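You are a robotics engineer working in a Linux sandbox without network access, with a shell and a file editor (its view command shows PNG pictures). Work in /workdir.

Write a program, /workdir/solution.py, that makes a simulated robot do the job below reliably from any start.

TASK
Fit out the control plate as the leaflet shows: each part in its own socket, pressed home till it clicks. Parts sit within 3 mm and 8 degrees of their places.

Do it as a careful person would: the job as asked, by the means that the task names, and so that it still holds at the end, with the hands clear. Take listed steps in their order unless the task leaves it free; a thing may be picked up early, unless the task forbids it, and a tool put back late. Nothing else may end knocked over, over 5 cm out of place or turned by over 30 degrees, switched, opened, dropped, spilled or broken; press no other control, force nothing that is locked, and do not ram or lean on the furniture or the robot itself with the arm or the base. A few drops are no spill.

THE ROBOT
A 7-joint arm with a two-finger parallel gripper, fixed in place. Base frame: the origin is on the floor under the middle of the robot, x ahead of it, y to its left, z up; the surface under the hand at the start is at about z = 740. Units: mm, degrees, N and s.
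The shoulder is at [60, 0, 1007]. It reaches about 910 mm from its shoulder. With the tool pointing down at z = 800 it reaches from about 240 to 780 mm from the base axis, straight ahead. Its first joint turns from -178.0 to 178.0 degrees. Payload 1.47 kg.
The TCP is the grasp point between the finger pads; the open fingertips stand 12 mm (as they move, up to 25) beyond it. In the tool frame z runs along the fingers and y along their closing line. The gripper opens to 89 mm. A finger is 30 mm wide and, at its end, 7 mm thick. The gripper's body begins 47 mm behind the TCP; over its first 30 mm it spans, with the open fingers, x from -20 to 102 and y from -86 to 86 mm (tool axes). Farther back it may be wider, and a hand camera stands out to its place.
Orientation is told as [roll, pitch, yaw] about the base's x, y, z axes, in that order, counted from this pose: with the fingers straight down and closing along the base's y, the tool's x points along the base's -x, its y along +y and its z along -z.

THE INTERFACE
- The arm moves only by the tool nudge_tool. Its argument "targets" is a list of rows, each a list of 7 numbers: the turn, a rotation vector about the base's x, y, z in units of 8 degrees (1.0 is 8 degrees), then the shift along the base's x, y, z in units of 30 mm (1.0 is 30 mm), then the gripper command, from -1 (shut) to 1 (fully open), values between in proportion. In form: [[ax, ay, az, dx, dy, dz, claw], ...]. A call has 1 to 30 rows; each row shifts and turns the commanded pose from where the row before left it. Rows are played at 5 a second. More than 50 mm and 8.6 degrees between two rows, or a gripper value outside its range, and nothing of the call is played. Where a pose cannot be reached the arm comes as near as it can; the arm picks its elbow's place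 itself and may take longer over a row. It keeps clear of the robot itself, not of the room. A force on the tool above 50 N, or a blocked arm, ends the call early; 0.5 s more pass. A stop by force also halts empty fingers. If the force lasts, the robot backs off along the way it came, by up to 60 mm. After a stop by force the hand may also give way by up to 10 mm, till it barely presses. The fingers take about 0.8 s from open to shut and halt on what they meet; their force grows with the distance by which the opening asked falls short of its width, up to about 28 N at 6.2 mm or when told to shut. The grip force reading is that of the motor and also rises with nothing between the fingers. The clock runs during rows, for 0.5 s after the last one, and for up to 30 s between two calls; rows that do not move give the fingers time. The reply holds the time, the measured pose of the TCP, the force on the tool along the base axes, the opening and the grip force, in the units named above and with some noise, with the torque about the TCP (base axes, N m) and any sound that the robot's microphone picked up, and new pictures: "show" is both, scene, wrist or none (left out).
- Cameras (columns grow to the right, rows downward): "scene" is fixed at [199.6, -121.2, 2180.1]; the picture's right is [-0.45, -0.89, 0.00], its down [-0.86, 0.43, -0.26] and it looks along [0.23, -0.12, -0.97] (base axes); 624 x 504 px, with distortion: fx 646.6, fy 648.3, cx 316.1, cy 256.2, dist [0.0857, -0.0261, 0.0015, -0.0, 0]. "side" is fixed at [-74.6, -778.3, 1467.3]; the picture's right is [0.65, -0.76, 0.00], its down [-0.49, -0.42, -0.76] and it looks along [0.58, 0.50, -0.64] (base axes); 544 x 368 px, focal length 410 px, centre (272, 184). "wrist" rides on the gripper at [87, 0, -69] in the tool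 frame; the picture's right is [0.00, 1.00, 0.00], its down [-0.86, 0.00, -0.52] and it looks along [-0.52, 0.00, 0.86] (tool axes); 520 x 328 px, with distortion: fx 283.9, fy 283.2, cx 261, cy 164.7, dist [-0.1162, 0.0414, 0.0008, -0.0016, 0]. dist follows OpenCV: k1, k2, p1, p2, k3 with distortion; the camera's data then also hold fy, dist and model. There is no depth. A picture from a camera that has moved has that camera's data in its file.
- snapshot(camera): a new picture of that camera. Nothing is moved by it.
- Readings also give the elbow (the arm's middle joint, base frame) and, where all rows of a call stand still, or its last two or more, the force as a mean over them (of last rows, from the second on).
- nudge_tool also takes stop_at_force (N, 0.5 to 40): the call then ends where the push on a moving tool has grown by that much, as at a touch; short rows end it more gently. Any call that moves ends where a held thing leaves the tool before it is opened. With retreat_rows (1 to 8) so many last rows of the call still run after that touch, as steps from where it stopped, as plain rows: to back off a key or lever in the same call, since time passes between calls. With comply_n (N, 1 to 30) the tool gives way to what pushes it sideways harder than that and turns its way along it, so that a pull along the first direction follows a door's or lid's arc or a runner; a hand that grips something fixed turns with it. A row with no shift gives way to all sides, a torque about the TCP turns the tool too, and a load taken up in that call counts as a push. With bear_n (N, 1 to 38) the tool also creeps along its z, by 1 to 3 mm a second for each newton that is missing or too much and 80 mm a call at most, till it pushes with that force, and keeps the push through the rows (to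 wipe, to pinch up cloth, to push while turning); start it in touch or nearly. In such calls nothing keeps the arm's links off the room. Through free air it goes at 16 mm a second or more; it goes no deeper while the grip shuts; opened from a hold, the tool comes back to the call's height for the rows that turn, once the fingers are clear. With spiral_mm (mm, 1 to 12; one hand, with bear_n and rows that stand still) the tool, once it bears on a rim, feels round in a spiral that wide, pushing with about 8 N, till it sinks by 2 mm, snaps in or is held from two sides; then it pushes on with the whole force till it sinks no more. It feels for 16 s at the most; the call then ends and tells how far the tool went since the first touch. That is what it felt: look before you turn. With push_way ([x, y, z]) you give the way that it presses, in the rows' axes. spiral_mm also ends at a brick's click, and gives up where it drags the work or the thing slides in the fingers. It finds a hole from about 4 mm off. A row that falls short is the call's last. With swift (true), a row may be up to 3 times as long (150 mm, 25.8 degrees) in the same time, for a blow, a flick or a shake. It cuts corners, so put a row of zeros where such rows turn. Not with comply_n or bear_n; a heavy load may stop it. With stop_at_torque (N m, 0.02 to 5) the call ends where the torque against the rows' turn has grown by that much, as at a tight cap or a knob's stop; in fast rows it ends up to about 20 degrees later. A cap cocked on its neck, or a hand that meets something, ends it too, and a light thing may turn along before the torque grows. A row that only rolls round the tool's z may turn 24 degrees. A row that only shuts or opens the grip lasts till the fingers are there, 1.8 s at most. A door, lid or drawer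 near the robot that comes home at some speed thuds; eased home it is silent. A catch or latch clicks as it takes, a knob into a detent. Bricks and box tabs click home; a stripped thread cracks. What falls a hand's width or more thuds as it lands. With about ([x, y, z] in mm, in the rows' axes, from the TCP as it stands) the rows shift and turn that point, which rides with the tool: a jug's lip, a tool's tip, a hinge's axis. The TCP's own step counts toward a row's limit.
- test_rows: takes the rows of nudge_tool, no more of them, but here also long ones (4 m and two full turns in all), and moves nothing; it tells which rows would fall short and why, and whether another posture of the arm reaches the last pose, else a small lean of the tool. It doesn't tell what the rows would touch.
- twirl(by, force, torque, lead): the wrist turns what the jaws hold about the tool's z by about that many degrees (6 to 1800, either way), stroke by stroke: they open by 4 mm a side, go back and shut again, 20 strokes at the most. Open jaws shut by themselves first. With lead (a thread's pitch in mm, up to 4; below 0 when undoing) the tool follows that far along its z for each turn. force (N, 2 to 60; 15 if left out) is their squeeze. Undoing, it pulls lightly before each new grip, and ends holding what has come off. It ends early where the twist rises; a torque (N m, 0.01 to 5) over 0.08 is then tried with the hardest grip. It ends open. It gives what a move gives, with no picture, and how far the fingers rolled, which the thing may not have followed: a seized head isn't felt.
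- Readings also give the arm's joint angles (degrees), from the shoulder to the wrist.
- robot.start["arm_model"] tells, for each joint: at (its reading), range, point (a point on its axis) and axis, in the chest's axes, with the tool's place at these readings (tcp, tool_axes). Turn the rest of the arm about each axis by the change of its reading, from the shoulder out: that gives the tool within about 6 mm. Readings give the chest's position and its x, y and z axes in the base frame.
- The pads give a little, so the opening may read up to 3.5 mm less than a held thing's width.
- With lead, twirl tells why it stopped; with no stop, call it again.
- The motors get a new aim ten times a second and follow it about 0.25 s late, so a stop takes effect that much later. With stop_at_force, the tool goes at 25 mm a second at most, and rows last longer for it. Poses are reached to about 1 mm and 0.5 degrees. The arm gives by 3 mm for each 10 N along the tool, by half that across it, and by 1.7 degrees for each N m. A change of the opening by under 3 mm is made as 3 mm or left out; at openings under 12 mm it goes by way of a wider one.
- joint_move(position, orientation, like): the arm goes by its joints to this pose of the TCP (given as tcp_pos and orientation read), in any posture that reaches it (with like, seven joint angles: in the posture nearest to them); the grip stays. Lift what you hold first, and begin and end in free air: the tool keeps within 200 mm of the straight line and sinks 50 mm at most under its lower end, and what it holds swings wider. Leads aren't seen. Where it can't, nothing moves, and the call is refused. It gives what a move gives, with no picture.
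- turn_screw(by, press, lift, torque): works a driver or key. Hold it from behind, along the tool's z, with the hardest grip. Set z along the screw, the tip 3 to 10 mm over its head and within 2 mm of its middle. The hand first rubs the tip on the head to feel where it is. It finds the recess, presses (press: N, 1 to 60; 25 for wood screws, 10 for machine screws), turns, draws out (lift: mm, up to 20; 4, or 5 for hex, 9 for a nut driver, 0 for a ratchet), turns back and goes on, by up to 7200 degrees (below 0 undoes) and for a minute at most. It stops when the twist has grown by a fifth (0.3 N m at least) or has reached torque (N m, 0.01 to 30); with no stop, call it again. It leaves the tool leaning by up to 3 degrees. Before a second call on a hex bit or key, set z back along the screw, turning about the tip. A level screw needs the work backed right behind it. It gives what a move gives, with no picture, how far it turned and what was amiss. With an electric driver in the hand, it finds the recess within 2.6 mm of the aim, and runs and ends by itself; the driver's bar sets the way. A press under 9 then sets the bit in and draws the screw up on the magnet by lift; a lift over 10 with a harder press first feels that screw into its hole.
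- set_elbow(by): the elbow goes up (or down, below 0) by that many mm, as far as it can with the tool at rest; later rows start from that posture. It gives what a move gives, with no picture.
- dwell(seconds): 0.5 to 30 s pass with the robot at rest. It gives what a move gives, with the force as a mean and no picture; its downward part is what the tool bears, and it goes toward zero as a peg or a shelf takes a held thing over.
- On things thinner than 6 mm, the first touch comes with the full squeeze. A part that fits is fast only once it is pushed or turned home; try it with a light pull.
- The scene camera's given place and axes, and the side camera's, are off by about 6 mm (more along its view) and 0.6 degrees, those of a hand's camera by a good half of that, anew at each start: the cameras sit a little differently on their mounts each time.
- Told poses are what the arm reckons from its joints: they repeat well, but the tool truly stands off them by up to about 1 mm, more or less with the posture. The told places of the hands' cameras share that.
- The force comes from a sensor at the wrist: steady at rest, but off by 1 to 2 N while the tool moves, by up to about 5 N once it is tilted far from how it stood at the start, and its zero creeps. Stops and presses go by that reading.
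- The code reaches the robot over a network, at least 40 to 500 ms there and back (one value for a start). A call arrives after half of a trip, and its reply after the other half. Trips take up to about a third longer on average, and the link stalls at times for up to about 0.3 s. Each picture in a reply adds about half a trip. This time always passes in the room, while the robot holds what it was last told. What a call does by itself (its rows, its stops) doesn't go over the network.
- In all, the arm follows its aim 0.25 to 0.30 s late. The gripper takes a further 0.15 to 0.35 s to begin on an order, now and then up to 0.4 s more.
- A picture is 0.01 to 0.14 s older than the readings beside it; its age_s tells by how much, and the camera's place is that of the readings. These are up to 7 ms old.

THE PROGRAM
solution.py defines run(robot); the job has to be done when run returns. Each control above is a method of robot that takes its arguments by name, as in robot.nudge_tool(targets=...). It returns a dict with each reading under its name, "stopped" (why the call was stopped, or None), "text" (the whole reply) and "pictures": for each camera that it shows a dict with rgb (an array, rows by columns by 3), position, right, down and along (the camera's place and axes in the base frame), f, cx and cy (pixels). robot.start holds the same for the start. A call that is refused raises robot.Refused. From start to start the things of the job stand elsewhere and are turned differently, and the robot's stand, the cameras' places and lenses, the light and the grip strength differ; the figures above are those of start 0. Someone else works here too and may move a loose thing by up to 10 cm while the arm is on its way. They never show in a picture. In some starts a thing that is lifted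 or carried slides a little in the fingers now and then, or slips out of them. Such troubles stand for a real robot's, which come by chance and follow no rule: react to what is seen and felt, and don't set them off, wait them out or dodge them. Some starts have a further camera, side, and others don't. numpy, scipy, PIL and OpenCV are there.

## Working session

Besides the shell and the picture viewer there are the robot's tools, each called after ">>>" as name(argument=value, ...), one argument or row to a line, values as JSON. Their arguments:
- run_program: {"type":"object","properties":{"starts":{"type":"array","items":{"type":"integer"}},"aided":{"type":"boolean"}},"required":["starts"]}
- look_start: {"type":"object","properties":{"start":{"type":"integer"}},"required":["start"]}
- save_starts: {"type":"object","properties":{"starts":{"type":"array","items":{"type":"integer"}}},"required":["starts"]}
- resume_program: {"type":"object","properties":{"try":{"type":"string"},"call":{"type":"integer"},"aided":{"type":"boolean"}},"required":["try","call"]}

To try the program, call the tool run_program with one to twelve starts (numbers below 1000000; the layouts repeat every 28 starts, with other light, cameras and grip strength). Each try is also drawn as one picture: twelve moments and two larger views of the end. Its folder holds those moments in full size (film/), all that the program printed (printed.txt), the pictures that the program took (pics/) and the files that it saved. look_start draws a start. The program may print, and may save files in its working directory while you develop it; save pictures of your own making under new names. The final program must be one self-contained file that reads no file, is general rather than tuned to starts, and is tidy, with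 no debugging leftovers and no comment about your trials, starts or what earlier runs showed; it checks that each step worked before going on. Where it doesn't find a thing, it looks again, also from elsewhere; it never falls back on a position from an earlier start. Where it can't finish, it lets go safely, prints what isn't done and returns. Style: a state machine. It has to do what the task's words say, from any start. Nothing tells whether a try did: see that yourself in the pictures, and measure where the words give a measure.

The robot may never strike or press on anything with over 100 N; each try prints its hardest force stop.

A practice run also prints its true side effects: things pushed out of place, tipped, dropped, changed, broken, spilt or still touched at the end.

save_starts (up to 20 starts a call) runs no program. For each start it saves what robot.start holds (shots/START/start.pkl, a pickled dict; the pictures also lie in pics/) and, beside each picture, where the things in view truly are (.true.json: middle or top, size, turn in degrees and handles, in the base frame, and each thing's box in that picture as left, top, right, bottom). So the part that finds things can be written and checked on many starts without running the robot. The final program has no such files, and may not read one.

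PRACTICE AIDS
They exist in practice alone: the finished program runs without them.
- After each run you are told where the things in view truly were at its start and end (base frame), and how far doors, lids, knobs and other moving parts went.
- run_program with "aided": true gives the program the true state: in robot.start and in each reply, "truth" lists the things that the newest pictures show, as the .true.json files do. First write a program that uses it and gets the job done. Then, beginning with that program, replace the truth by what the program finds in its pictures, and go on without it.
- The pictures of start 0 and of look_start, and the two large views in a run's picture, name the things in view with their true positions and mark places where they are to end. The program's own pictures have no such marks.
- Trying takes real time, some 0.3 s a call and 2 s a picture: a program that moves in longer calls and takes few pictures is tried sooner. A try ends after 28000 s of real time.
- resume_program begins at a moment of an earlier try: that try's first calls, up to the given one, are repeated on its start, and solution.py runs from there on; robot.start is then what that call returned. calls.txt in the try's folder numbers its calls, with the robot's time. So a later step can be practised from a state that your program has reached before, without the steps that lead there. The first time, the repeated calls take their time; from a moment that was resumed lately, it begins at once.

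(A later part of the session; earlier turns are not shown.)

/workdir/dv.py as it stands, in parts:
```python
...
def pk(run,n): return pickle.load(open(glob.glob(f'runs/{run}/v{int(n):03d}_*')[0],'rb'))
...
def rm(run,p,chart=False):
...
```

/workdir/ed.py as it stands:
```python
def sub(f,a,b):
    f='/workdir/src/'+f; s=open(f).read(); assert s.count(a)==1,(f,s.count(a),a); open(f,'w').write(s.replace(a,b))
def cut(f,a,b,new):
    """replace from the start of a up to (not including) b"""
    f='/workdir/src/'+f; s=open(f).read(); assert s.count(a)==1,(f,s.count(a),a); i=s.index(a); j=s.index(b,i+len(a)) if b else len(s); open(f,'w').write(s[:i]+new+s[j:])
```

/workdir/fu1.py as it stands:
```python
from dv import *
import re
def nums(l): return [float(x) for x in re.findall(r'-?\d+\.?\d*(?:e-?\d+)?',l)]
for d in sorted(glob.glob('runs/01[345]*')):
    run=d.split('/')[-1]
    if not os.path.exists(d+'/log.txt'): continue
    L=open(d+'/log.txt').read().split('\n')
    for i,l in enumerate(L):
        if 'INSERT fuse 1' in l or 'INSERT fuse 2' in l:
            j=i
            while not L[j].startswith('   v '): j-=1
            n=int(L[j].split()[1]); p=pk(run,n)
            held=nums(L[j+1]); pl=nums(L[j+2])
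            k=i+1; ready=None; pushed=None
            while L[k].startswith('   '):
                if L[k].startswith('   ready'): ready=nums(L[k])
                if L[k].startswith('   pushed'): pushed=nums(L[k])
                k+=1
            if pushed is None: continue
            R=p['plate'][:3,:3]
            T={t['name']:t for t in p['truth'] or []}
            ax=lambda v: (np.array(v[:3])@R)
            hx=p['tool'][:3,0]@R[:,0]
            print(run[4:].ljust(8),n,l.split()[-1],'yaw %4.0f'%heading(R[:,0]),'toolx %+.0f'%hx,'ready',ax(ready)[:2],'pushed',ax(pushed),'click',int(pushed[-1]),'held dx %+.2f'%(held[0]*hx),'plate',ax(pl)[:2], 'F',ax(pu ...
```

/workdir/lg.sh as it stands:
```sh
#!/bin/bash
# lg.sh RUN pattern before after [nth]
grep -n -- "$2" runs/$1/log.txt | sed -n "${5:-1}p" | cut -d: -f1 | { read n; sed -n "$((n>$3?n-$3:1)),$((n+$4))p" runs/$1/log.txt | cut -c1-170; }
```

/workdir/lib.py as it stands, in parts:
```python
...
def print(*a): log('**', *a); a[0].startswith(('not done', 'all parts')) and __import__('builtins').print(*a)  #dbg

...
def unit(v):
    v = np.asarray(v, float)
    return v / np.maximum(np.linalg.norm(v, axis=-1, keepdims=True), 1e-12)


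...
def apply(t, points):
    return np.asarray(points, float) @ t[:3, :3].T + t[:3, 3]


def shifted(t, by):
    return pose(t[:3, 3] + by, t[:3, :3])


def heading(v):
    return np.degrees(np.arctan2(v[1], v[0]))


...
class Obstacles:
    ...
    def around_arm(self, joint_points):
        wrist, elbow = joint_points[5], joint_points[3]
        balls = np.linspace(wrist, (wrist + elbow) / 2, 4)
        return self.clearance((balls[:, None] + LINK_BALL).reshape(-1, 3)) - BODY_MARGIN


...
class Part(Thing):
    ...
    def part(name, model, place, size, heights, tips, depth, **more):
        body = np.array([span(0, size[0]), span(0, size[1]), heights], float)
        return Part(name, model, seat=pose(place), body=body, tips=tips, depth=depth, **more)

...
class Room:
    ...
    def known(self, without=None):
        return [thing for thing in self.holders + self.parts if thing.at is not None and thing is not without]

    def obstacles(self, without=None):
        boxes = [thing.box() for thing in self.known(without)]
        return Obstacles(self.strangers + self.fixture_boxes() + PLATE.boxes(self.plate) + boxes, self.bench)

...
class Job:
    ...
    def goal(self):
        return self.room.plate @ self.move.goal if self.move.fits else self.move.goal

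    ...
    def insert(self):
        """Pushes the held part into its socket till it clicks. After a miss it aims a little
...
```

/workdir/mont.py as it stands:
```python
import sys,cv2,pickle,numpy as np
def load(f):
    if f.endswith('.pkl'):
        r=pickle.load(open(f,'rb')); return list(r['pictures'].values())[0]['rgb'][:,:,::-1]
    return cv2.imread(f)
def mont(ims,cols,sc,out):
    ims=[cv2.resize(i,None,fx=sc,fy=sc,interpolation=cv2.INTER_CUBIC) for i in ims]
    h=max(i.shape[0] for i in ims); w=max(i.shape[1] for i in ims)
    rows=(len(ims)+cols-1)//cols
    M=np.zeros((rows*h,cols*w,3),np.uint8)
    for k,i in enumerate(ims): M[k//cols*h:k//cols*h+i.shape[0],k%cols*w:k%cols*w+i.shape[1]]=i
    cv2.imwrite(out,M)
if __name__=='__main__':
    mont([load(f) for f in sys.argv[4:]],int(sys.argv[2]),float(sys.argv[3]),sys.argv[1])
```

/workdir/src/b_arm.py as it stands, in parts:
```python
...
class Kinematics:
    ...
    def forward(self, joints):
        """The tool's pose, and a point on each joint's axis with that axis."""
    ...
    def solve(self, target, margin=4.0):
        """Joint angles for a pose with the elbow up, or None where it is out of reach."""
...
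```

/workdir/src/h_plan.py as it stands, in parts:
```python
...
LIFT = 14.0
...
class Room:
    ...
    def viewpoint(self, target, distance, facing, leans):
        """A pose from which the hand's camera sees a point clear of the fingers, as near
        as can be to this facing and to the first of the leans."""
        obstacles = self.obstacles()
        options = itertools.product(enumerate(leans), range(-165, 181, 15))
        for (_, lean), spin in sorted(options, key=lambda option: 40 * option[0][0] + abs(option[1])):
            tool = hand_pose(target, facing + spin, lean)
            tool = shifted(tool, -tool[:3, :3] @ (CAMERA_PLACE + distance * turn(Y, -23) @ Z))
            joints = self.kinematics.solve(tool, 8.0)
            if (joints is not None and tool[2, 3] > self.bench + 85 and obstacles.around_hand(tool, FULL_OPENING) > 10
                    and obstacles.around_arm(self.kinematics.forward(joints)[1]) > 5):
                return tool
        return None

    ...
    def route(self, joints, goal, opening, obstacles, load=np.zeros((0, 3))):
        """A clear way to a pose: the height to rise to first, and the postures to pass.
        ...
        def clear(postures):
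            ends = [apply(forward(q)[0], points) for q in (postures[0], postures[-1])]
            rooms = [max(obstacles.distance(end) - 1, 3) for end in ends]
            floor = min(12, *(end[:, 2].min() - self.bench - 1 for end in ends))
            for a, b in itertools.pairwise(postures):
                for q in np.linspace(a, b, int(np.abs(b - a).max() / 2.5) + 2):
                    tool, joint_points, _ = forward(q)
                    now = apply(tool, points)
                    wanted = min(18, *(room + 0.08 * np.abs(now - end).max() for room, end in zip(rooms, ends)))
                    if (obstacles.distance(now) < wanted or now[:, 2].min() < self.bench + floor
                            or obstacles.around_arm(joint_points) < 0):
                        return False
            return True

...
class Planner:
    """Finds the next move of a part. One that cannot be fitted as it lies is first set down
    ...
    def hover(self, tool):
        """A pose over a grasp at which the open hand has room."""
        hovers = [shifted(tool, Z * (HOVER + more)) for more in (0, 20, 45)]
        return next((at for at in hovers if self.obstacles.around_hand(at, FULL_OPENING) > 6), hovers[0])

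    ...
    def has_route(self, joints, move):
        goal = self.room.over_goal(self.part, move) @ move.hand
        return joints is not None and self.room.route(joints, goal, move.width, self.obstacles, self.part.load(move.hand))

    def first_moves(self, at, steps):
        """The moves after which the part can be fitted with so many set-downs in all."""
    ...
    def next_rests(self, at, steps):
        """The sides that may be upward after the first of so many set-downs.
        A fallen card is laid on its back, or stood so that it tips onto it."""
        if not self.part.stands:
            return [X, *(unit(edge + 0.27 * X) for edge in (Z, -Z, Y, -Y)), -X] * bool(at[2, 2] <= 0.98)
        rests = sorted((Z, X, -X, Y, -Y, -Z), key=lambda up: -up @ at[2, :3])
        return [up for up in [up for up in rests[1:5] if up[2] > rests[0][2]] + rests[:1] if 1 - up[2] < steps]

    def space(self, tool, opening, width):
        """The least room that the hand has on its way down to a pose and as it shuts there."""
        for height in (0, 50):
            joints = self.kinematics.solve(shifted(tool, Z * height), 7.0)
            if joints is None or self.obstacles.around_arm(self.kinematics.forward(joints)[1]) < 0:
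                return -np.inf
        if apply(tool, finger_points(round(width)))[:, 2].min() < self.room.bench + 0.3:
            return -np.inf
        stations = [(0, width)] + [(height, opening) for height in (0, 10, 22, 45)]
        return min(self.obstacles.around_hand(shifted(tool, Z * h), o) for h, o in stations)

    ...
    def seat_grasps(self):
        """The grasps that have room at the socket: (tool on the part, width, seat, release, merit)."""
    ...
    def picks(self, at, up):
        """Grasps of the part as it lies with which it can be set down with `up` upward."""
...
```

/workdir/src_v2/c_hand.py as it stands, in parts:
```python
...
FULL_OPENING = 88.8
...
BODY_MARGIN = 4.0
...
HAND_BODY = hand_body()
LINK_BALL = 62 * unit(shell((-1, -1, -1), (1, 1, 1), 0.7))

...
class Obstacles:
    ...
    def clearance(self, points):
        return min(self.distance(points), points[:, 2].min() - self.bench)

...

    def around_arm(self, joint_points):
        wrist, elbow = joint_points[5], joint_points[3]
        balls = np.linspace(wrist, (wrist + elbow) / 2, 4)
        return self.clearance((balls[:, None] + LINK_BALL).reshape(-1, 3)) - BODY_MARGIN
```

View /workdir/runs/017_start28/film.png

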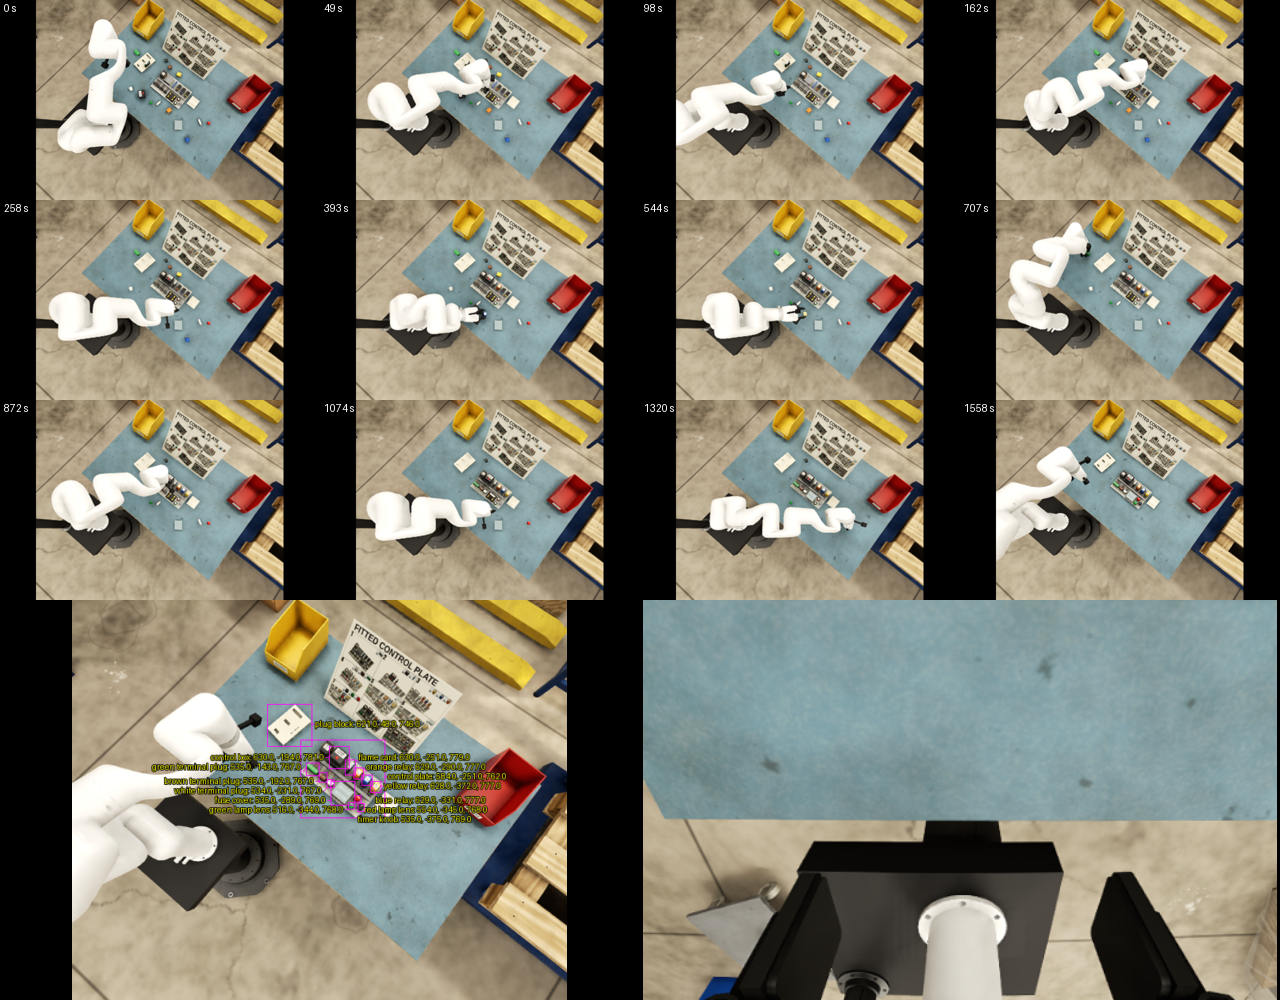

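```bash
cd /workdir && sed -i 's/01\[345\]/017/' fu1.py && timeout 300 python3 fu1.py; ./lg.sh 017_start53 "white plug: stayed" 22 75 | grep -v "CARRY\|INSERT\|route"; ./lg.sh 017_start51 "card: slipped out" 6 50
```

```text
start28  76 1 yaw  -90 toolx +1 ready [-0.32 -0.56] pushed [ 0.38 -0.36 -0.37] click 1 held dx +0.53 plate [0.32 0.07] F [-0.11  1.    0.9 ]
start28  82 2 yaw  -90 toolx +1 ready [-0.15 -0.57] pushed [ 0.45 -0.47  2.41] click 0 held dx -0.10 plate [-0.41  0.12] F [-0.4 -0.   1.2]
start28  83 2 yaw  -90 toolx +1 ready [-1.1  -1.03] pushed [-0.9  -0.02  4.28] click 0 held dx -0.04 plate [ 0.14 -0.2 ] F [0.1 0.5 0.8]
start28  84 2 yaw  -90 toolx +1 ready [-0.26 -0.13] pushed [0.74 0.07 4.7 ] click 0 held dx +0.04 plate [ 0.26 -0.12] F [-0.6 -0.   1.1]
start28  85 2 yaw  -90 toolx +1 ready [-1.36 -0.32] pushed [-0.56 -0.11  2.2 ] click 0 held dx -0.03 plate [0.19 0.42] F [-0.1 -0.1  0.4]
start28  86 2 yaw  -90 toolx +1 ready [ 0.81 -0.33] pushed [1.11 0.08 4.35] click 0 held dx +0.10 plate [-0.09 -0.26] F [-0.4 -0.   0.7]
start28  87 2 yaw  -90 toolx +1 ready [-1.7   0.42] pushed [-1.2  -0.18  4.44] click 0 held dx -0.10 plate [-0.13  0.03] F [0.  0.  0.6]
start28  92 2 yaw  -90 toolx +1 ready [-0.54 -0.24] pushed [ 0.36 -0.34 -0.7 ] click 1 held dx +0.32 plate [ 0.12 -0.13] F [-0.4 -0.   0.8]
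start51  95 1 yaw  -87 toolx +1 ready [-0.55 -0.38] pushed [-0.14 -0.29  3.12] click 0 held dx -0.35 plate [ 0.04 -0.21] F [-0.59  0.33  1.4 ]
start51  96 1 yaw  -87 toolx +1 ready [ 0.95 -0.23] pushed [1.06 0.06 5.04] click 0 held dx +0.51 plate [-0.06 -0.11] F [-0.61 -0.27  1.6 ]
start51  97 1 yaw  -87 toolx +1 ready [-0.64 -0.57] pushed [ 0.29 -0.01 -0.06] click 1 held dx -0.12 plate [-0.02  0.04] F [-0.3   0.11  1.2 ]
start51  101 2 yaw  -87 toolx +1 ready [-0.33 -0.2 ] pushed [-0.02 -0.01 -0.71] click 1 held dx -0.16 plate [0.2  0.01] F [-0.4  -0.08  1.5 ]
start52  66 1 yaw  -88 toolx +1 ready [-0.47 -0.34] pushed [0.34 0.03 2.83] click 0 held dx +0.00 plate [-0.09 -0.1 ] F [-0.1  0.1  0.7]
start52  67 1 yaw  -88 toolx +1 ready [-0.7 -0.3] pushed [-0.31 -0.52 -0.09] click 1 held dx +0.10 plate [0.09 0.38] F [-0.  -0.1  0.7]
start52  71 2 yaw  -88 toolx +1 ready [-0.52 -0.24] pushed [ 0.69 -0.09  0.14] click 1 held dx -0.04 plate [ 0.16 -0.53] F [-0.72 -0.37  1.  ]
start53  93 1 yaw   -9 toolx +1 ready [-0.19 -0.24] pushed [ 0.52 -0.23  4.64] click 0 held dx -0.08 plate [0.13 0.11] F [-0.25 -0.34  1.4 ]
start53  94 1 yaw   -9 toolx +1 ready [-1.13  0.02] pushed [-0.01 -0.01 -0.48] click 1 held dx -0.07 plate [-0.22 -0.09] F [ 0.02 -0.81  1.7 ]
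start53  98 2 yaw   -9 toolx +1 ready [-0.28  0.08] pushed [ 0.49  0.3  -0.61] click 1 held dx -0.10 plate [ 0.12 -0.49] F [ 0.34 -0.25  1.6 ]
start54  121 1 yaw  -90 toolx +1 ready [ 0.17 -0.08] pushed [ 0.47 -0.28  2.61] click 0 held dx +0.11 plate [ 0.12 -0.12] F [-0.   1.2  1.3]
start54  122 1 yaw  -90 toolx +1 ready [-0.56 -0.46] pushed [-0.26 -0.16 -0.22] click 1 held dx -0.03 plate [-0.07  0.02] F [0.6 1.3 0.3]
start54  126 2 yaw  -90 toolx +1 ready [-0.44 -0.34] pushed [ 0.36 -0.24 -0.59] click 1 held dx -0.06 plate [ 0.1  -0.28] F [0.6 0.9 0.5]
start55  72 1 yaw -152 toolx -1 ready [0.27 0.06] pushed [-0.4   0.08  2.23] click 0 held dx +0.12 plate [0.31 0.02] F [-1.51  0.35  1.6 ]
start55  73 1 yaw -152 toolx -1 ready [ 1.08 -0.29] pushed [-0.12  0.23  2.26] click 0 held dx +0.11 plate [0.   0.04] F [-1.07  0.11  1.5 ]
start55  74 1 yaw -152 toolx -1 ready [-1.51  0.08] pushed [-1.02 -0.06  4.2 ] click 0 held dx -0.08 plate [-0.08  0.04] F [-0.85 -0.12  1.6 ]
start55  75 1 yaw -152 toolx -1 ready [1.63 0.11] pushed [0.65 0.18 4.39] click 0 held dx +0.16 plate [ 0.23 -0.13] F [-1.08 -0.11  1.1 ]
start55  76 1 yaw -152 toolx -1 ready [-0.57  0.1 ] pushed [-0.85 -0.43  4.08] click 0 held dx -0.09 plate [-0.36  0.24] F [-0.8   0.42  1.1 ]
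start55  77 1 yaw -152 toolx -1 ready [ 1.05 -0.27] pushed [0.97 0.22 4.24] click 0 held dx +0.06 plate [ 0.01 -0.2 ] F [-1.25  0.21  1.3 ]
start55  82 1 yaw -152 toolx -1 ready [-0.06 -0.43] pushed [-0.04  0.24  3.97] click 0 held dx +0.24 plate [0.13 0.01] F [-0.66  0.46  1.6 ]
start55  83 1 yaw -152 toolx -1 ready [ 1.27 -0.46] pushed [-0.45  0.34 -0.13] click 1 held dx -0.54 plate [-0.28  0.13] F [-1.1  0.7  1.4]
start55  87 2 yaw -152 toolx -1 ready [ 0.19 -0.29] pushed [-0.52 -0.15  3.72] click 0 held dx -0.28 plate [-0.01  0.17] F [-0.58 -0.03  1.3 ]
start55  88 2 yaw -152 toolx -1 ready [0.92 0.06] pushed [-0.6   0.18  0.15] click 1 held dx -0.28 plate [ 0.09 -0.48] F [-0.71  0.15  0.9 ]
   grip [ 0.23 -0.07 -0.32] 22.8 27.9 [-0.9 0. -0.1]
   v 75 held
   held [-0.39 0.57 0. 0.1 -0.03 0.23] 0.45 0.55
935 #533 SET_DOWN white plug
   set [-0.25 0.31 0.13] [-0.5 0. 1.4]
944 #538 PLAN white plug
   move [615. -95. 741.] 0 36.0 16.0 28.0 fit
944 #538 APPROACH white plug
   v 76 approach
   found [-2.11 1.55 0.11] 0.14 up [-0. 0. 1.] 0.57 0.96 rival -1.53 key 
954 #544 GRASP white plug
   grip [ 0.22 -0.43 -0.65] 15.9 28.0 [-0.5 -0.1 0.6]
   v 77 held
   held [-0.46 0.57 4.16 0.26 0.02 -0.05] 0.48 0.92
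   plate [-0.15 0.06 0.31] 0.2 0.64 1228
   ready [-0.21 0.86 10.15] aim [-0.23 0.19 0. ]
   pushed [ 0.29 -0.84 7.75] [-1.4 1.3 2.5] 0
** white plug: stayed on the rim of its socket
   v 78 held
   held [-4.48 -0.11 2.58 -0.08 4.03 0.15] 0.49 0.93
   plate [ 0.2 -0.19 0.02] 0.21 0.65 1188
   ready [-0.35 0.43 10.7 ] aim [-0.46 0.85 0. ]
   pushed [-0.35 0.43 6.2 ] [-0.7 0.5 1.4] 0
** white plug: stayed on the rim of its socket
   v 79 held
   held [ 2.96 -0.34 -3.84 0.05 1.49 -0.03] 0.47 0.9
   plate [-0.18 0.14 0.13] 0.18 0.65 1198
   ready [-0.62 0.16 10.23] aim [-0.84 -0.15 0. ]
   spiral [ 0.78 -0.94 7.73] [0.4 5.3 8.1] None
   pushed [ 0.78 -0.94 7.73] [0.4 5.3 8.1] 0
** white plug: stayed on the rim of its socket
   v 80 held
   held [-1.03 0.41 0.66 0.13 -0.05 -0.05] 0.49 0.88
   plate [ 0.32 -0.01 0.09] 0.2 0.62 1245
   ready [ 0.56 -0.87 11.32] aim [ 0.53 -0.74 0. ]
   pushed [ 0.96 -0.97 8.42] [-1.9 1.9 2.7] 0
** white plug: stayed on the rim of its socket
   v 81 held
   held [-0.03 0.09 0. 0.08 -0.04 -0.13] 0.46 0.87
   plate [-0.09 0.03 0.11] 0.18 0.63 1241
   ready [ 0.32 1.35 10.7 ] aim [0.56 1.1 0. ]
   pushed [1.72 1.05 9. ] [-0.4 0.4 1.7] 0
** white plug: stayed on the rim of its socket
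   v 82 held
   held [ 0.32 -0.2 0. -0.1 -0.04 0.17] 0.45 0.87
   plate [-0.01 0.05 -0.05] 0.2 0.64 1248
   ready [-1.5 0.93 10.42] aim [-1.26 0.81 0. ]
   spiral [-2.5 -0.67 7.52] [-0.2 -5. 8.7] None
   pushed [-2.5 -0.67 7.52] [-0.2 -5. 8.7] 0
** white plug: does not go into its socket
   v 83 held
   held [-0.11 0.08 0. -0.09 -0.07 0.01] 0.42 0.83
1081 #607 SET_DOWN white plug
   set [0.17 0.3 0.45] [ 0.1 -0.3 0.6]
1090 #612 FIND white plug
   v 84 find
   found [-0.49 2.48 0.11] 179.68 up [-0. 0. 1.] 0.63 0.94 rival -0.04 key 
   v 85 key
   found [ 0.15 -0.21 0.09] 0.68 up [-0. 0. 1.] 0.67 0.89 rival -0.07 key 
1102 #620 PLAN white plug
   move [ 300. -363. 741.] 0 36.0 16.0 28.0 fit
1102 #620 APPROACH white plug
   v 86 approach
   found [ 0.09 -0.6 0.12] 0.47 up [-0. 0. 1.] 0.69 0.96 rival -1.65 key 
1109 #623 GRASP white plug
   grip [-0.13 0.21 -0.75] 15.9 28.1 [-0.1 0.1 0.5]
   v 87 held
   held [ 0.16 0.03 1.22 0.1 -0. 0.02] 0.59 0.86
   plate [ 0.13 -0.29 0.51] 0.06 0.54 815
   ready [ 0.07 0.24 10.59] aim [-0.23 0.19 0. ]
   pushed [-0.23 -0.06 5.99] [-1.2 1.4 0.4] 0
** white plug: stayed on the rim of its socket
   v 88 held
   held [ 0.03 0.07 -0.01 0.1 -0.02 0.02] 0.59 0.87
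   plate [-0.11 -0. 0.3 ] 0.07 0.54 828
   ready [ 0.12 0.12 10.3 ] aim [0.45 0.36 0. ]
   grip [ 0.32 0.3 -0.24] 12.0 28.0 [ 0.1 -0.1 0.3]
150 #72 CARRY flame card
   route (40, 5, [[-277, 13], [-185, 46], [-185, 130], [-1, 130], [-1, 46]])
   ~ 157.6 None the held thing left the tool; the commanded pose is now the [ 663.1 -190.2 841.2]
157 #76 LOST flame card
   lost after 8.8 height 40.59 on plate [ -2.08 130.41 101.23] 0.0
** flame card: slipped out of the fingers
161 #78 FIND flame card
   v 22 find
   found [ -3.3 -28.71 -18.87] 90.12 up [-1. 0. -0.] 0.51 0.24 rival -0.24 key 
   v 23 key
   found [ -2.04 -24.82 -7.17] 45.72 up [-0.71 -0. 0.7 ] 0.68 0.76 rival -0.28 key 
172 #85 PLAN flame card
   move [ 662. -197. 740.] -15 72.0 52.0 72.0 (30, array([ 420., -460.]))
172 #85 APPROACH flame card
   v 24 approach
   found [0.1 0.33 0.49] 0.12 up [-0.71 -0. 0.7 ] 0.66 0.76 rival -1.41 key 
186 #88 GRASP flame card
   grip [0.35 0.1 0.67] 51.9 27.7 [0.3 0.5 0.7]
196 #93 CARRY flame card
   route (55, 3, [[14, 128], [185, 128], [227, -145]])
   v 25 held
   held [ 0.54 0.2 0. -0.34 -0.17 -0.06] 0.7 0.85
205 #99 SET_DOWN flame card
   set [ 0.39 -0.23 1.02] [1.4 0.9 0.3]
215 #104 FIND flame card
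   v 26 find
   found [-0.03 0.51 0.27] 0.44 up [-1. -0. -0.] 0.71 0.87 rival -0.33 key 
   v 27 key
   found [-0.05 0.02 -0.68] 0.43 up [-1. -0. 0.01] 0.76 0.84 rival -0.36 key 
229 #114 PLAN flame card
   move [ 420. -459. 745.] 0 72.0 52.0 72.0 (0, array([ 420., -460.]))
229 #114 APPROACH flame card
   v 28 approach
   found [ 0.08 -0.34 0.3 ] 0.24 up [-1. -0. 0.] 0.73 0.84 rival -1.58 key 
263 #117 GRASP flame card
   grip [ 0.46 -0.61 0.08] 51.9 27.5 [0.6 0.1 0.4]
273 #122 CARRY flame card
   v 29 held
   held [ 0.11 0.13 0.04 -0.68 0.27 -0.17] 0.71 0.81
275 #124 SET_DOWN flame card
   set [ 0.01 -0.3 -0.33] [0.1 0.2 0.5]
285 #129 FIND flame card
   v 30 find
   found [0.86 0.15 0.29] 0.16 up [-1. -0. -0.] 0.71 0.87 rival -0.34 key 
   v 31 key
   found [-0.03 0.01 -0.4 ] 0.42 up [-1. -0. 0.01] 0.75 0.83 rival -0.36 key 
298 #138 PLAN flame card
   move [ 421. -459. 746.] 0 72.0 52.0 72.0 (0, array([ 420., -460.]))
298 #138 APPROACH flame card
   v 32 approach
   found [ 0.07 -0.15 0.08] 0.29 up [-1. -0. 0.] 0.75 0.83 rival -1.57 key 
332 #141 GRASP flame card
   grip [ 0.09 -0.52 0.11] 51.9 27.4 [0.1 0.2 0.4]
344 #148 CARRY flame card
   v 33 held
   held [-0.16 0.25 0.05 -0.33 0.19 -0.47] 0.71 0.81
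```

```bash
cd /workdir && ./lg.sh 017_start51 "card: slipped out" 0 130 | tail -82 | grep -v "^   v \|CARRY\|GRASP\|APPROACH"; ./lg.sh 017_start53 "white plug: has moved" 16 32
```

```text
   held [-0.16 0.25 0.05 -0.33 0.19 -0.47] 0.71 0.81
347 #150 SET_DOWN flame card
   set [0.52 0.21 0.23] [0.3 0.3 0.6]
358 #156 FIND flame card
   found [0.86 0.92 0.26] 1.09 up [-1. 0. -0.] 0.72 0.86 rival -0.33 key 
   found [ 0.05 -0.02 -0.1 ] 0.25 up [-1. 0. 0.] 0.75 0.83 rival -0.36 key 
370 #165 PLAN flame card
   move [ 421. -459. 746.] 0 72.0 52.0 72.0 (0, array([ 420., -460.]))
   found [ 0.34 -0.18 -0.1 ] 0.25 up [-1. -0. -0.] 0.75 0.83 rival -1.58 key 
   grip [-0.13 0.56 0.83] 51.9 27.9 [0.4 0.4 0.3]
   held [-0.31 0.3 0.03 -0.37 -0.02 0. ] 0.74 0.82
416 #175 SET_DOWN flame card
   set [-0.13 -0.34 -0.07] [0.1 0.3 0.7]
426 #180 FIND flame card
   found [0.14 0.06 0.24] 0.08 up [-1. -0. 0.] 0.7 0.87 rival -0.33 key 
   found [-0.11 0.04 -0.69] 0.4 up [-1. -0. 0.01] 0.75 0.84 rival -0.36 key 
438 #189 PLAN flame card
   move [ 420. -459. 745.] 0 72.0 52.0 72.0 (0, array([ 420., -460.]))
   found [-0.16 -0.13 0.33] 0.27 up [-1. -0. 0.] 0.74 0.83 rival -1.56 key 
   grip [ 0.17 -0.13 0.19] 51.9 28.1 [0.4 0.3 0.8]
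   held [ 0.26 0.27 0.07 -0.3 0.2 -0.24] 0.72 0.81
485 #199 SET_DOWN flame card
   set [-0.28 0.56 -0.18] [0.1 0.1 0.4]
494 #204 FIND flame card
   found [-0.02 0.48 0.35] 0.09 up [-1. -0. 0.] 0.76 0.87 rival -0.36 key 
   found [-0.02 0.03 -0.32] 0.15 up [-1. 0. 0.] 0.77 0.84 rival -0.37 key 
507 #213 PLAN flame card
   move [ 420. -459. 746.] 0 72.0 52.0 72.0 (0, array([ 420., -460.]))
   found [-0.19 -0.05 -0.03] 0.24 up [-1. 0. -0.] 0.72 0.83 rival -1.54 key 
   grip [-0.14 0.11 -0.01] 51.9 28.0 [0.5 0.4 0.8]
   held [ 0.01 0.28 0.08 -0.31 0.15 -0.3 ] 0.72 0.82
553 #223 SET_DOWN flame card
   set [0.16 0.6 0.11] [0.3 0.4 0.5]
566 #230 FIND flame card
   found [-0.02 0.91 0.33] 0.08 up [-1. 0. 0.] 0.73 0.87 rival -0.33 key 
   found [ 0.08 0.15 -0.61] 0.49 up [-1. 0. 0.01] 0.75 0.84 rival -0.36 key 
579 #239 PLAN flame card
   move [ 420. -458. 745.] 65 69.6 49.6 69.6 (-40, array([ 426., -453.]))
   found [-0.57 0.25 0.44] 0.15 up [-1. 0. 0.01] 0.59 0.79 rival -1.38 key 
   grip [-0.5 -0.01 -0.74] 50.1 27.5 [-4.2 1.6 1.2]
   route (25, 6, [[230, -133], [254, -151]])
   held [-0.31 -0.14 0.09 -0.57 -0.2 0.23] 0.56 0.5
641 #260 SET_DOWN flame card
   set [ 0.06 -0.09 0.09] [1.3 0.2 0.6]
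651 #265 FIND flame card
   found [-13.27 -27.26 -20.13] 74.93 up [1. 0. 0.] 0.69 0.78 rival -0.14 key 
   found [ 0.11 0.08 -0.75] 0.05 up [1. 0. 0.] 0.71 0.75 rival -0.21 key 
665 #275 PLAN flame card
   move [ 412. -481. 746.] -30 72.0 52.0 64.0 fit
809 #462 GRASP white plug
   grip [0.51 0.18 0.35] 22.8 27.8 [-0.5 0. 0. ]
822 #470 CARRY white plug
   route (25, 6, [[181, 186], [188, 142]])
   hop by rows [-13.8 19.8 7. 130.7 -39.9 1.9 -51.8] [ -11.43 19.29 -0. 128.76 -84.71 5.79 -141.03]
   hop by rows [ 7. 25.7 -0.7 128.4 36.3 -18.2 -2.2] [ 12.04 27.75 0. 128.49 76.3 -26.76 43.99]
   v 69 held
   held [ 0.13 -0.02 1.23 -0.01 0.04 -0.2 ] 0.62 0.91
856 #484 SET_DOWN white plug
   ~ 859.2 None stopped in row 3: the arm was blocked (forearm on something [592.3 -83.5 790.2]
   set [ 2.37 7.12 20.86] [-0.5 -0.3 -0.1]
864 #488 PLAN white plug
   move [615. -95. 741.] 0 36.0 16.0 28.0 fit
864 #488 APPROACH white plug
   v 70 approach
   found [-21.96 12.06 -5.86] 90.02 up [-0. -1. 0.] 0.78 0.9 rival -0.16 key 
** white plug: has moved
877 #497 FIND white plug
   v 71 find
   found [-0.78 -0.49 -0.23] 179.99 up [0. 1. 0.] 0.66 0.89 rival 0.1 key 
883 #501 PLAN white plug
   move [606. -87. 749.] -30 43.0 23.0 36.0 (60, array([615., -95.]))
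883 #501 APPROACH white plug
   v 72 approach
   found [-0.89 0.38 -0.19] 179.96 up [-0. -1. 0.] 0.73 0.93 rival -0.28 key 
** white plug: has moved
891 #505 FIND white plug
   v 73 find
   found [ 1.03 -0.08 0.2 ] 179.96 up [0. 1. 0.] 0.65 0.9 rival 0.11 key 
900 #510 PLAN white plug
   move [606. -86. 749.] 60 43.0 23.0 43.0 (-30, array([615., -95.]))
900 #510 APPROACH white plug
   v 74 approach
   found [ 0.22 -0.01 0.03] 0.1 up [ 0. 1. -0.] 0.6 0.84 rival -1.44 key 
908 #515 GRASP white plug
   grip [ 0.23 -0.07 -0.32] 22.8 27.9 [-0.9 0. -0.1]
920 #522 CARRY white plug
   route (25, 9, [[170, 151], [228, 129]])
   v 75 held
   held [-0.39 0.57 0. 0.1 -0.03 0.23] 0.45 0.55
935 #533 SET_DOWN white plug
   set [-0.25 0.31 0.13] [-0.5 0. 1.4]
944 #538 PLAN white plug
   move [615. -95. 741.] 0 36.0 16.0 28.0 fit
944 #538 APPROACH white plug
   v 76 approach
   found [-2.11 1.55 0.11] 0.14 up [-0. 0. 1.] 0.57 0.96 rival -1.53 key 
954 #544 GRASP white plug
   grip [ 0.22 -0.43 -0.65] 15.9 28.0 [-0.5 -0.1 0.6]
```

```bash
cd /workdir && sed -n 476,489p runs/017_start53/trace.txt | cut -c1-220; sed -n 484,488p runs/017_start53/calls.txt | cut -c1-400; grep -h "~" runs/01[3457]*/log.txt | grep -v "snap\|held thing left" | cut -c1-150; ls runs/017_start53/film; cat sv.py | head -30
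```

```text
475 838.0 [591.4 -55.4 804.1] q[ -16.9   19.5    5.9  128.5  -86.4    7.4 -140.2] F[-0.3 -0.4 -0.4] T[ 0.05 -0.07  0.02] o22.8  
476 840.8 [631.6   4.4 821.6] q[ -5.8  21.5   0.1 128.4 -46.5  -2.1 -92.9] F[-0.4 -1.1 -0.2] T[ 0.14 -0.06  0.07] o22.8  
477 842.8 [666.3  12.1 841.2] q[  0.9  23.6  -1.8 128.3 -10.7 -10.2 -42.6] F[-0.3 -0.6 -0.5] T[ 0.08 -0.08  0.04] o22.8  
478 844.7 [660.3 -23.  837.8] q[  7.   25.7  -0.7 128.4  36.3 -18.2  -2.2] F[-0.1 -0.4 -0.9] T[ 0.06 -0.08  0.04] o22.8  
479 849.8 [590.7 -65.6 806. ] q[  7.3  28.1   5.1 127.9  77.  -28.9  42.1] F[-0.5 -0.4 -0.2] T[ 0.06 -0.07  0.02] o22.8  
480 851.3 [590.7 -73.3 804.4] q[ 10.1  30.1  -0.5 137.2  49.2 -38.   36.2] F[-0.6 -0.7  0. ] T[ 0.08 -0.06  0.08] o22.8  
481 852.7 [590.6 -81.4 799.9] q[  2.2  34.   -0.1 142.7  24.8 -51.1  20.5] F[-0.6 -0.5 -0.1] T[ 0.05 -0.06  0.05] o22.8  
482 854.1 [590.7 -91.3 793.9] q[ -9.6  39.9  -0.3 143.2  -0.2 -63.1   0.3] F[-0.5 -0.1 -0.4] T[ 0.01 -0.09  0.01] o22.8  
483 855.2 [590.9 -90.3 780.5] q[ -9.2  43.1  -0.3 141.8   0.2 -65.1   0.1] F[-0.4 -0.4 -0.3] T[ 0.03 -0.04  0.04] o22.8  
484 856.3 [590.9 -90.4 780.8] q[ -9.3  43.1  -0.3 141.8   0.2 -65.1   0.1] F[-0.3  0.  -0.1] T[ 0.01 -0.02 -0.01] o22.8  
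485 859.2 [592.3 -83.5 790.2] q[ -8.5  40.9   0.2 142.8   1.4 -63.9   0.1] F[-0.5 -0.2 -0.4] T[ 0.02 -0.07  0.03] o22.8  stopped in row 3: the arm was blocked (forearm on 
486 860.3 [592.3 -83.6 790.1] q[ -8.5  41.    0.2 142.8   1.4 -64.    0.1] F[-0.5 -0.3 -0.1] T[ 0.03 -0.04  0.04] o22.8  
487 862.1 [592.3 -83.6 790.1] q[ -8.5  41.    0.2 142.8   1.4 -64.    0.1] F[-0.5 -0.3 -0.1] T[ 0.03 -0.06  0.04] o36.0  
488 864.0 [592.  -83.7 825.6] q[ -8.4  33.2   0.1 146.    1.5 -59.4   0. ] F[-0.8 -0.3 -0.2] T[ 0.02 -0.09  0.03] o36.0  
484 856.3 s nudge_tool
485 859.2 s nudge_tool
486 860.3 s nudge_tool
487 862.1 s nudge_tool
488 864.0 s nudge_tool
   ~ 1736.5 None stopped in row 10: it sank and bears again, or is held from [485.6 74.8 788.2]
   ~ 859.2 None stopped in row 3: the arm was blocked (forearm on something [592.3 -83.5 790.2]
00_0s.png
01_54s.png
02_105s.png
03_152s.png
04_238s.png
05_368s.png
06_564s.png
07_733s.png
08_903s.png
09_1055s.png
10_1301s.png
11_1559s.png
# sv.py RUN out scale cols x0,y0,x1,y1|- N N N ... : montage of saved views
import sys,glob,pickle,cv2,numpy as np
from mont import mont
run,out,sc,cols,box=sys.argv[1:6]
ims=[]
for n in sys.argv[6:]:
    f=glob.glob(f'runs/{run}/v{int(n):03d}_*')[0]; im=pickle.load(open(f,'rb'))['rgb'][:,:,::-1]
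    if box!='-': b=list(map(int,box.split(','))); im=im[b[1]:b[3],b[0]:b[2]]
    im=(255*(im/255.)**.8).astype(np.uint8)
    im=cv2.resize(im,None,fx=float(sc),fy=float(sc),interpolation=cv2.INTER_CUBIC)
    cv2.putText(im,f.split('/')[-1][:-4],(3,12),0,.42,(0,255,255),1); ims.append(im)
mont(ims,int(cols),1,out)
```

```bash
cd /workdir && cat > /tmp/a.py <<'E'
import sys; sys.path.insert(0,'/workdir')
from dv import *
p=pk('017_start53',69); room,part=rm('017_start53',p)
K=room.kinematics
for q in ([-9.3,43.1,-.3,141.8,.2,-65.1,.1],[-9.3,45.2,-.3,141,.2,-66.5,.1]):
    t,pts,ax=K.forward(np.array(q)); print(t[:3,3]); print(pts.round()); print(room.obstacles(part).around_arm(pts))
for t in room.known(): print(t.name,apply(t.at,t.model.middle).round(), t.fitted)
print(K.points.round(1),K.tool[:3,3])
for t in p['truth']: print(t['name'],t['centre'])
E
python3 /tmp/a.py; python3 sv.py 017_start53 /tmp/m.png 1.3 2 - 1 5 69 70
```

```text
[590.9  -90.42 780.49]
[[  60.    0. 1007.]
 [  60.    0. 1007.]
 [ 258.  -32. 1221.]
 [ 295.  -39. 1185.]
 [ 343.  -48.  837.]
 [ 343.  -48.  837.]
 [ 463.  -68.  855.]]
15.166965222312108
[589.48 -90.17 771.07]
[[  60.    0. 1007.]
 [  60.    0. 1007.]
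 [ 265.  -33. 1213.]
 [ 302.  -40. 1176.]
 [ 341.  -48.  827.]
 [ 341.  -48.  827.]
 [ 461.  -68.  845.]]
13.172222940832235
plug block [539. 111. 768.] False
fuse cradle [ 559. -445.  745.] False
control box [ 334. -149.  782.] True
flame card [ 390. -158.  779.] True
orange relay [ 429. -163.  778.] True
blue relay [ 469. -170.  778.] True
yellow relay [ 510. -176.  778.] True
green plug [ 270. -237.  768.] True
brown plug [ 320. -244.  768.] True
white plug [604. -47. 749.] False
fuse 1 [ 649. -278.  748.] False
fuse 2 [ 633. -340.  748.] False
fuse cover [ 430. -384.  754.] False
red lens [ 707. -383.  750.] False
green lens [590.   3. 750.] False
timer knob [369. 137. 750.] False
[[  60.1    0.2 1006.9]
 [  60.1    0.2 1006.9]
 [  60.     0.2 1299.9]
 [ 112.6    0.3 1299.9]
 [  35.1    0.2 1642.4]
 [  35.1    0.2 1642.4]
 [ -40.9    0.2 1739.4]] [ -41.01    0.31 1889.23]
control plate [385.0, -203.0, 762.0]
control box [334.0, -149.0, 780.0]
orange relay [429.0, -163.0, 777.0]
blue relay [470.0, -170.0, 777.0]
yellow relay [510.0, -176.0, 777.0]
flame card [391.0, -157.0, 779.0]
green terminal plug [271.0, -237.0, 767.0]
brown terminal plug [321.0, -244.0, 767.0]
white terminal plug [618.0, -95.0, 765.0]
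ceramic fuse [648.0, -279.0, 747.0]
ceramic fuse [634.0, -341.0, 747.0]
fuse cover [430.0, -385.0, 753.0]
red lamp lens [707.0, -384.0, 749.0]
green lamp lens [591.0, 2.0, 749.0]
timer knob [371.0, 137.0, 749.0]
plug block [539.0, 110.0, 746.0]
```

View /workdir/runs/017_start53/film/08_903s.png

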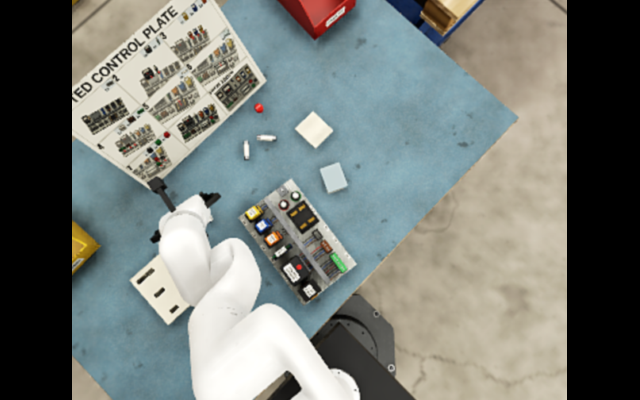

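```bash
cd /workdir && python3 - <<'E'
from ed import *
cut('c_hand.py','    def around_arm(self, joint_points):',None,'''    def around_arm(self, joint_points, joint_axes):
        """The room that the lower half of the forearm has; it is widest along the sixth joint's axis."""
        wrist, elbow = joint_points[5], joint_points[3]
        section = np.vstack([62 * BALL, 50 * BALL + 45 * joint_axes[5], 50 * BALL - 45 * joint_axes[5]])
        stations = np.linspace(wrist, (wrist + elbow) / 2, 4)
        return self.clearance((stations[:, None] + section).reshape(-1, 3)) - BODY_MARGIN
''')
sub('c_hand.py','LINK_BALL = 62 * unit(','BALL = unit(')
sub('h_plan.py','obstacles.around_arm(self.kinematics.forward(joints)[1]) > 5','obstacles.around_arm(*self.kinematics.forward(joints)[1:]) > 5')
sub('h_plan.py','tool, joint_points, _ = forward(q)','tool, *links = forward(q)')
sub('h_plan.py','obstacles.around_arm(joint_points) < 0','obstacles.around_arm(*links) < 0')
sub('h_plan.py','self.obstacles.around_arm(self.kinematics.forward(joints)[1]) < 0','self.obstacles.around_arm(*self.kinematics.forward(joints)[1:]) < 0')
E
python3 build.py lib; cat > /tmp/a.py <<'E'
import sys; sys.path.insert(0,'/workdir')
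from dv import *
import time
p=pk('017_start53',69); room,part=rm('017_start53',p)
K=room.kinematics
for q in ([-9.3,43.1,-.3,141.8,.2,-65.1,.1],[-9.3,45.2,-.3,141,.2,-66.5,.1]):
    t,*l=K.forward(np.array(q)); print(room.obstacles(part).around_arm(*l))
p=pk('017_start51',32); room,part=rm('017_start51',p,True); q=pk('017_start51',31)['q']
P=Planner(room,part); P.seatings=list(P.seat_grasps())
print(part.at.round(2), np.array(P.spots))
lean = lambda t: round(heading([-t[2, 2], t[2, 0]]))
for steps,P.margin in ((1,7.),(2,7.),(1,2.5)):
    t=time.time()
    for m in itertools.islice(P.first_moves(part.at,steps),6):
        tool=part.at@m.hand
        print(steps,P.margin,lean(tool),lean(m.goal@m.hand),m.width,m.goal[:2,3].round(),m.goal[2,:3].round(2),bool(P.has_route(K.solve(shifted(tool,Z*LIFT)),m)),bool(room.route(q,P.hover(tool),FULL_OPENING,room.obstacles())))
    print(time.time()-t)
for up in P.next_rests(part.at,1):
    P.margin=2.5
    print(up,[(lean(part.at@h),w) for h,o,w in itertools.islice(P.picks(part.at,up),3)])
E
timeout 400 python3 /tmp/a.py
```

```text
-9.31761681001355
-9.314561411841247
[[  -0.     -0.79   -0.61  421.07]
 [   0.01   -0.61    0.79 -459.4 ]
 [  -1.     -0.      0.01  745.7 ]
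 [   0.      0.      0.      1.  ]] [[ 405. -440.]
 [ 390. -500.]
 [ 255. -425.]
 [ 465. -410.]
 [ 390. -350.]
 [ 255. -620.]
 [ 645.   10.]
 [ 570.  265.]
 [ 375. -200.]
 [ 345. -425.]]
2.9581620693206787
101.8182122707367
3.1292405128479004
[1. 0. 0.] []
[0.26 0.   0.97] []
[ 0.26  0.   -0.97] []
[0.26 0.97 0.  ] []
[ 0.26 -0.97  0.  ] [(-40, np.float64(49.599999999999994)), (60, np.float64(49.599999999999994))]
[-1. -0. -0.] [(0, np.float64(52.0)), (5, np.float64(52.0)), (-5, np.float64(52.0))]
```

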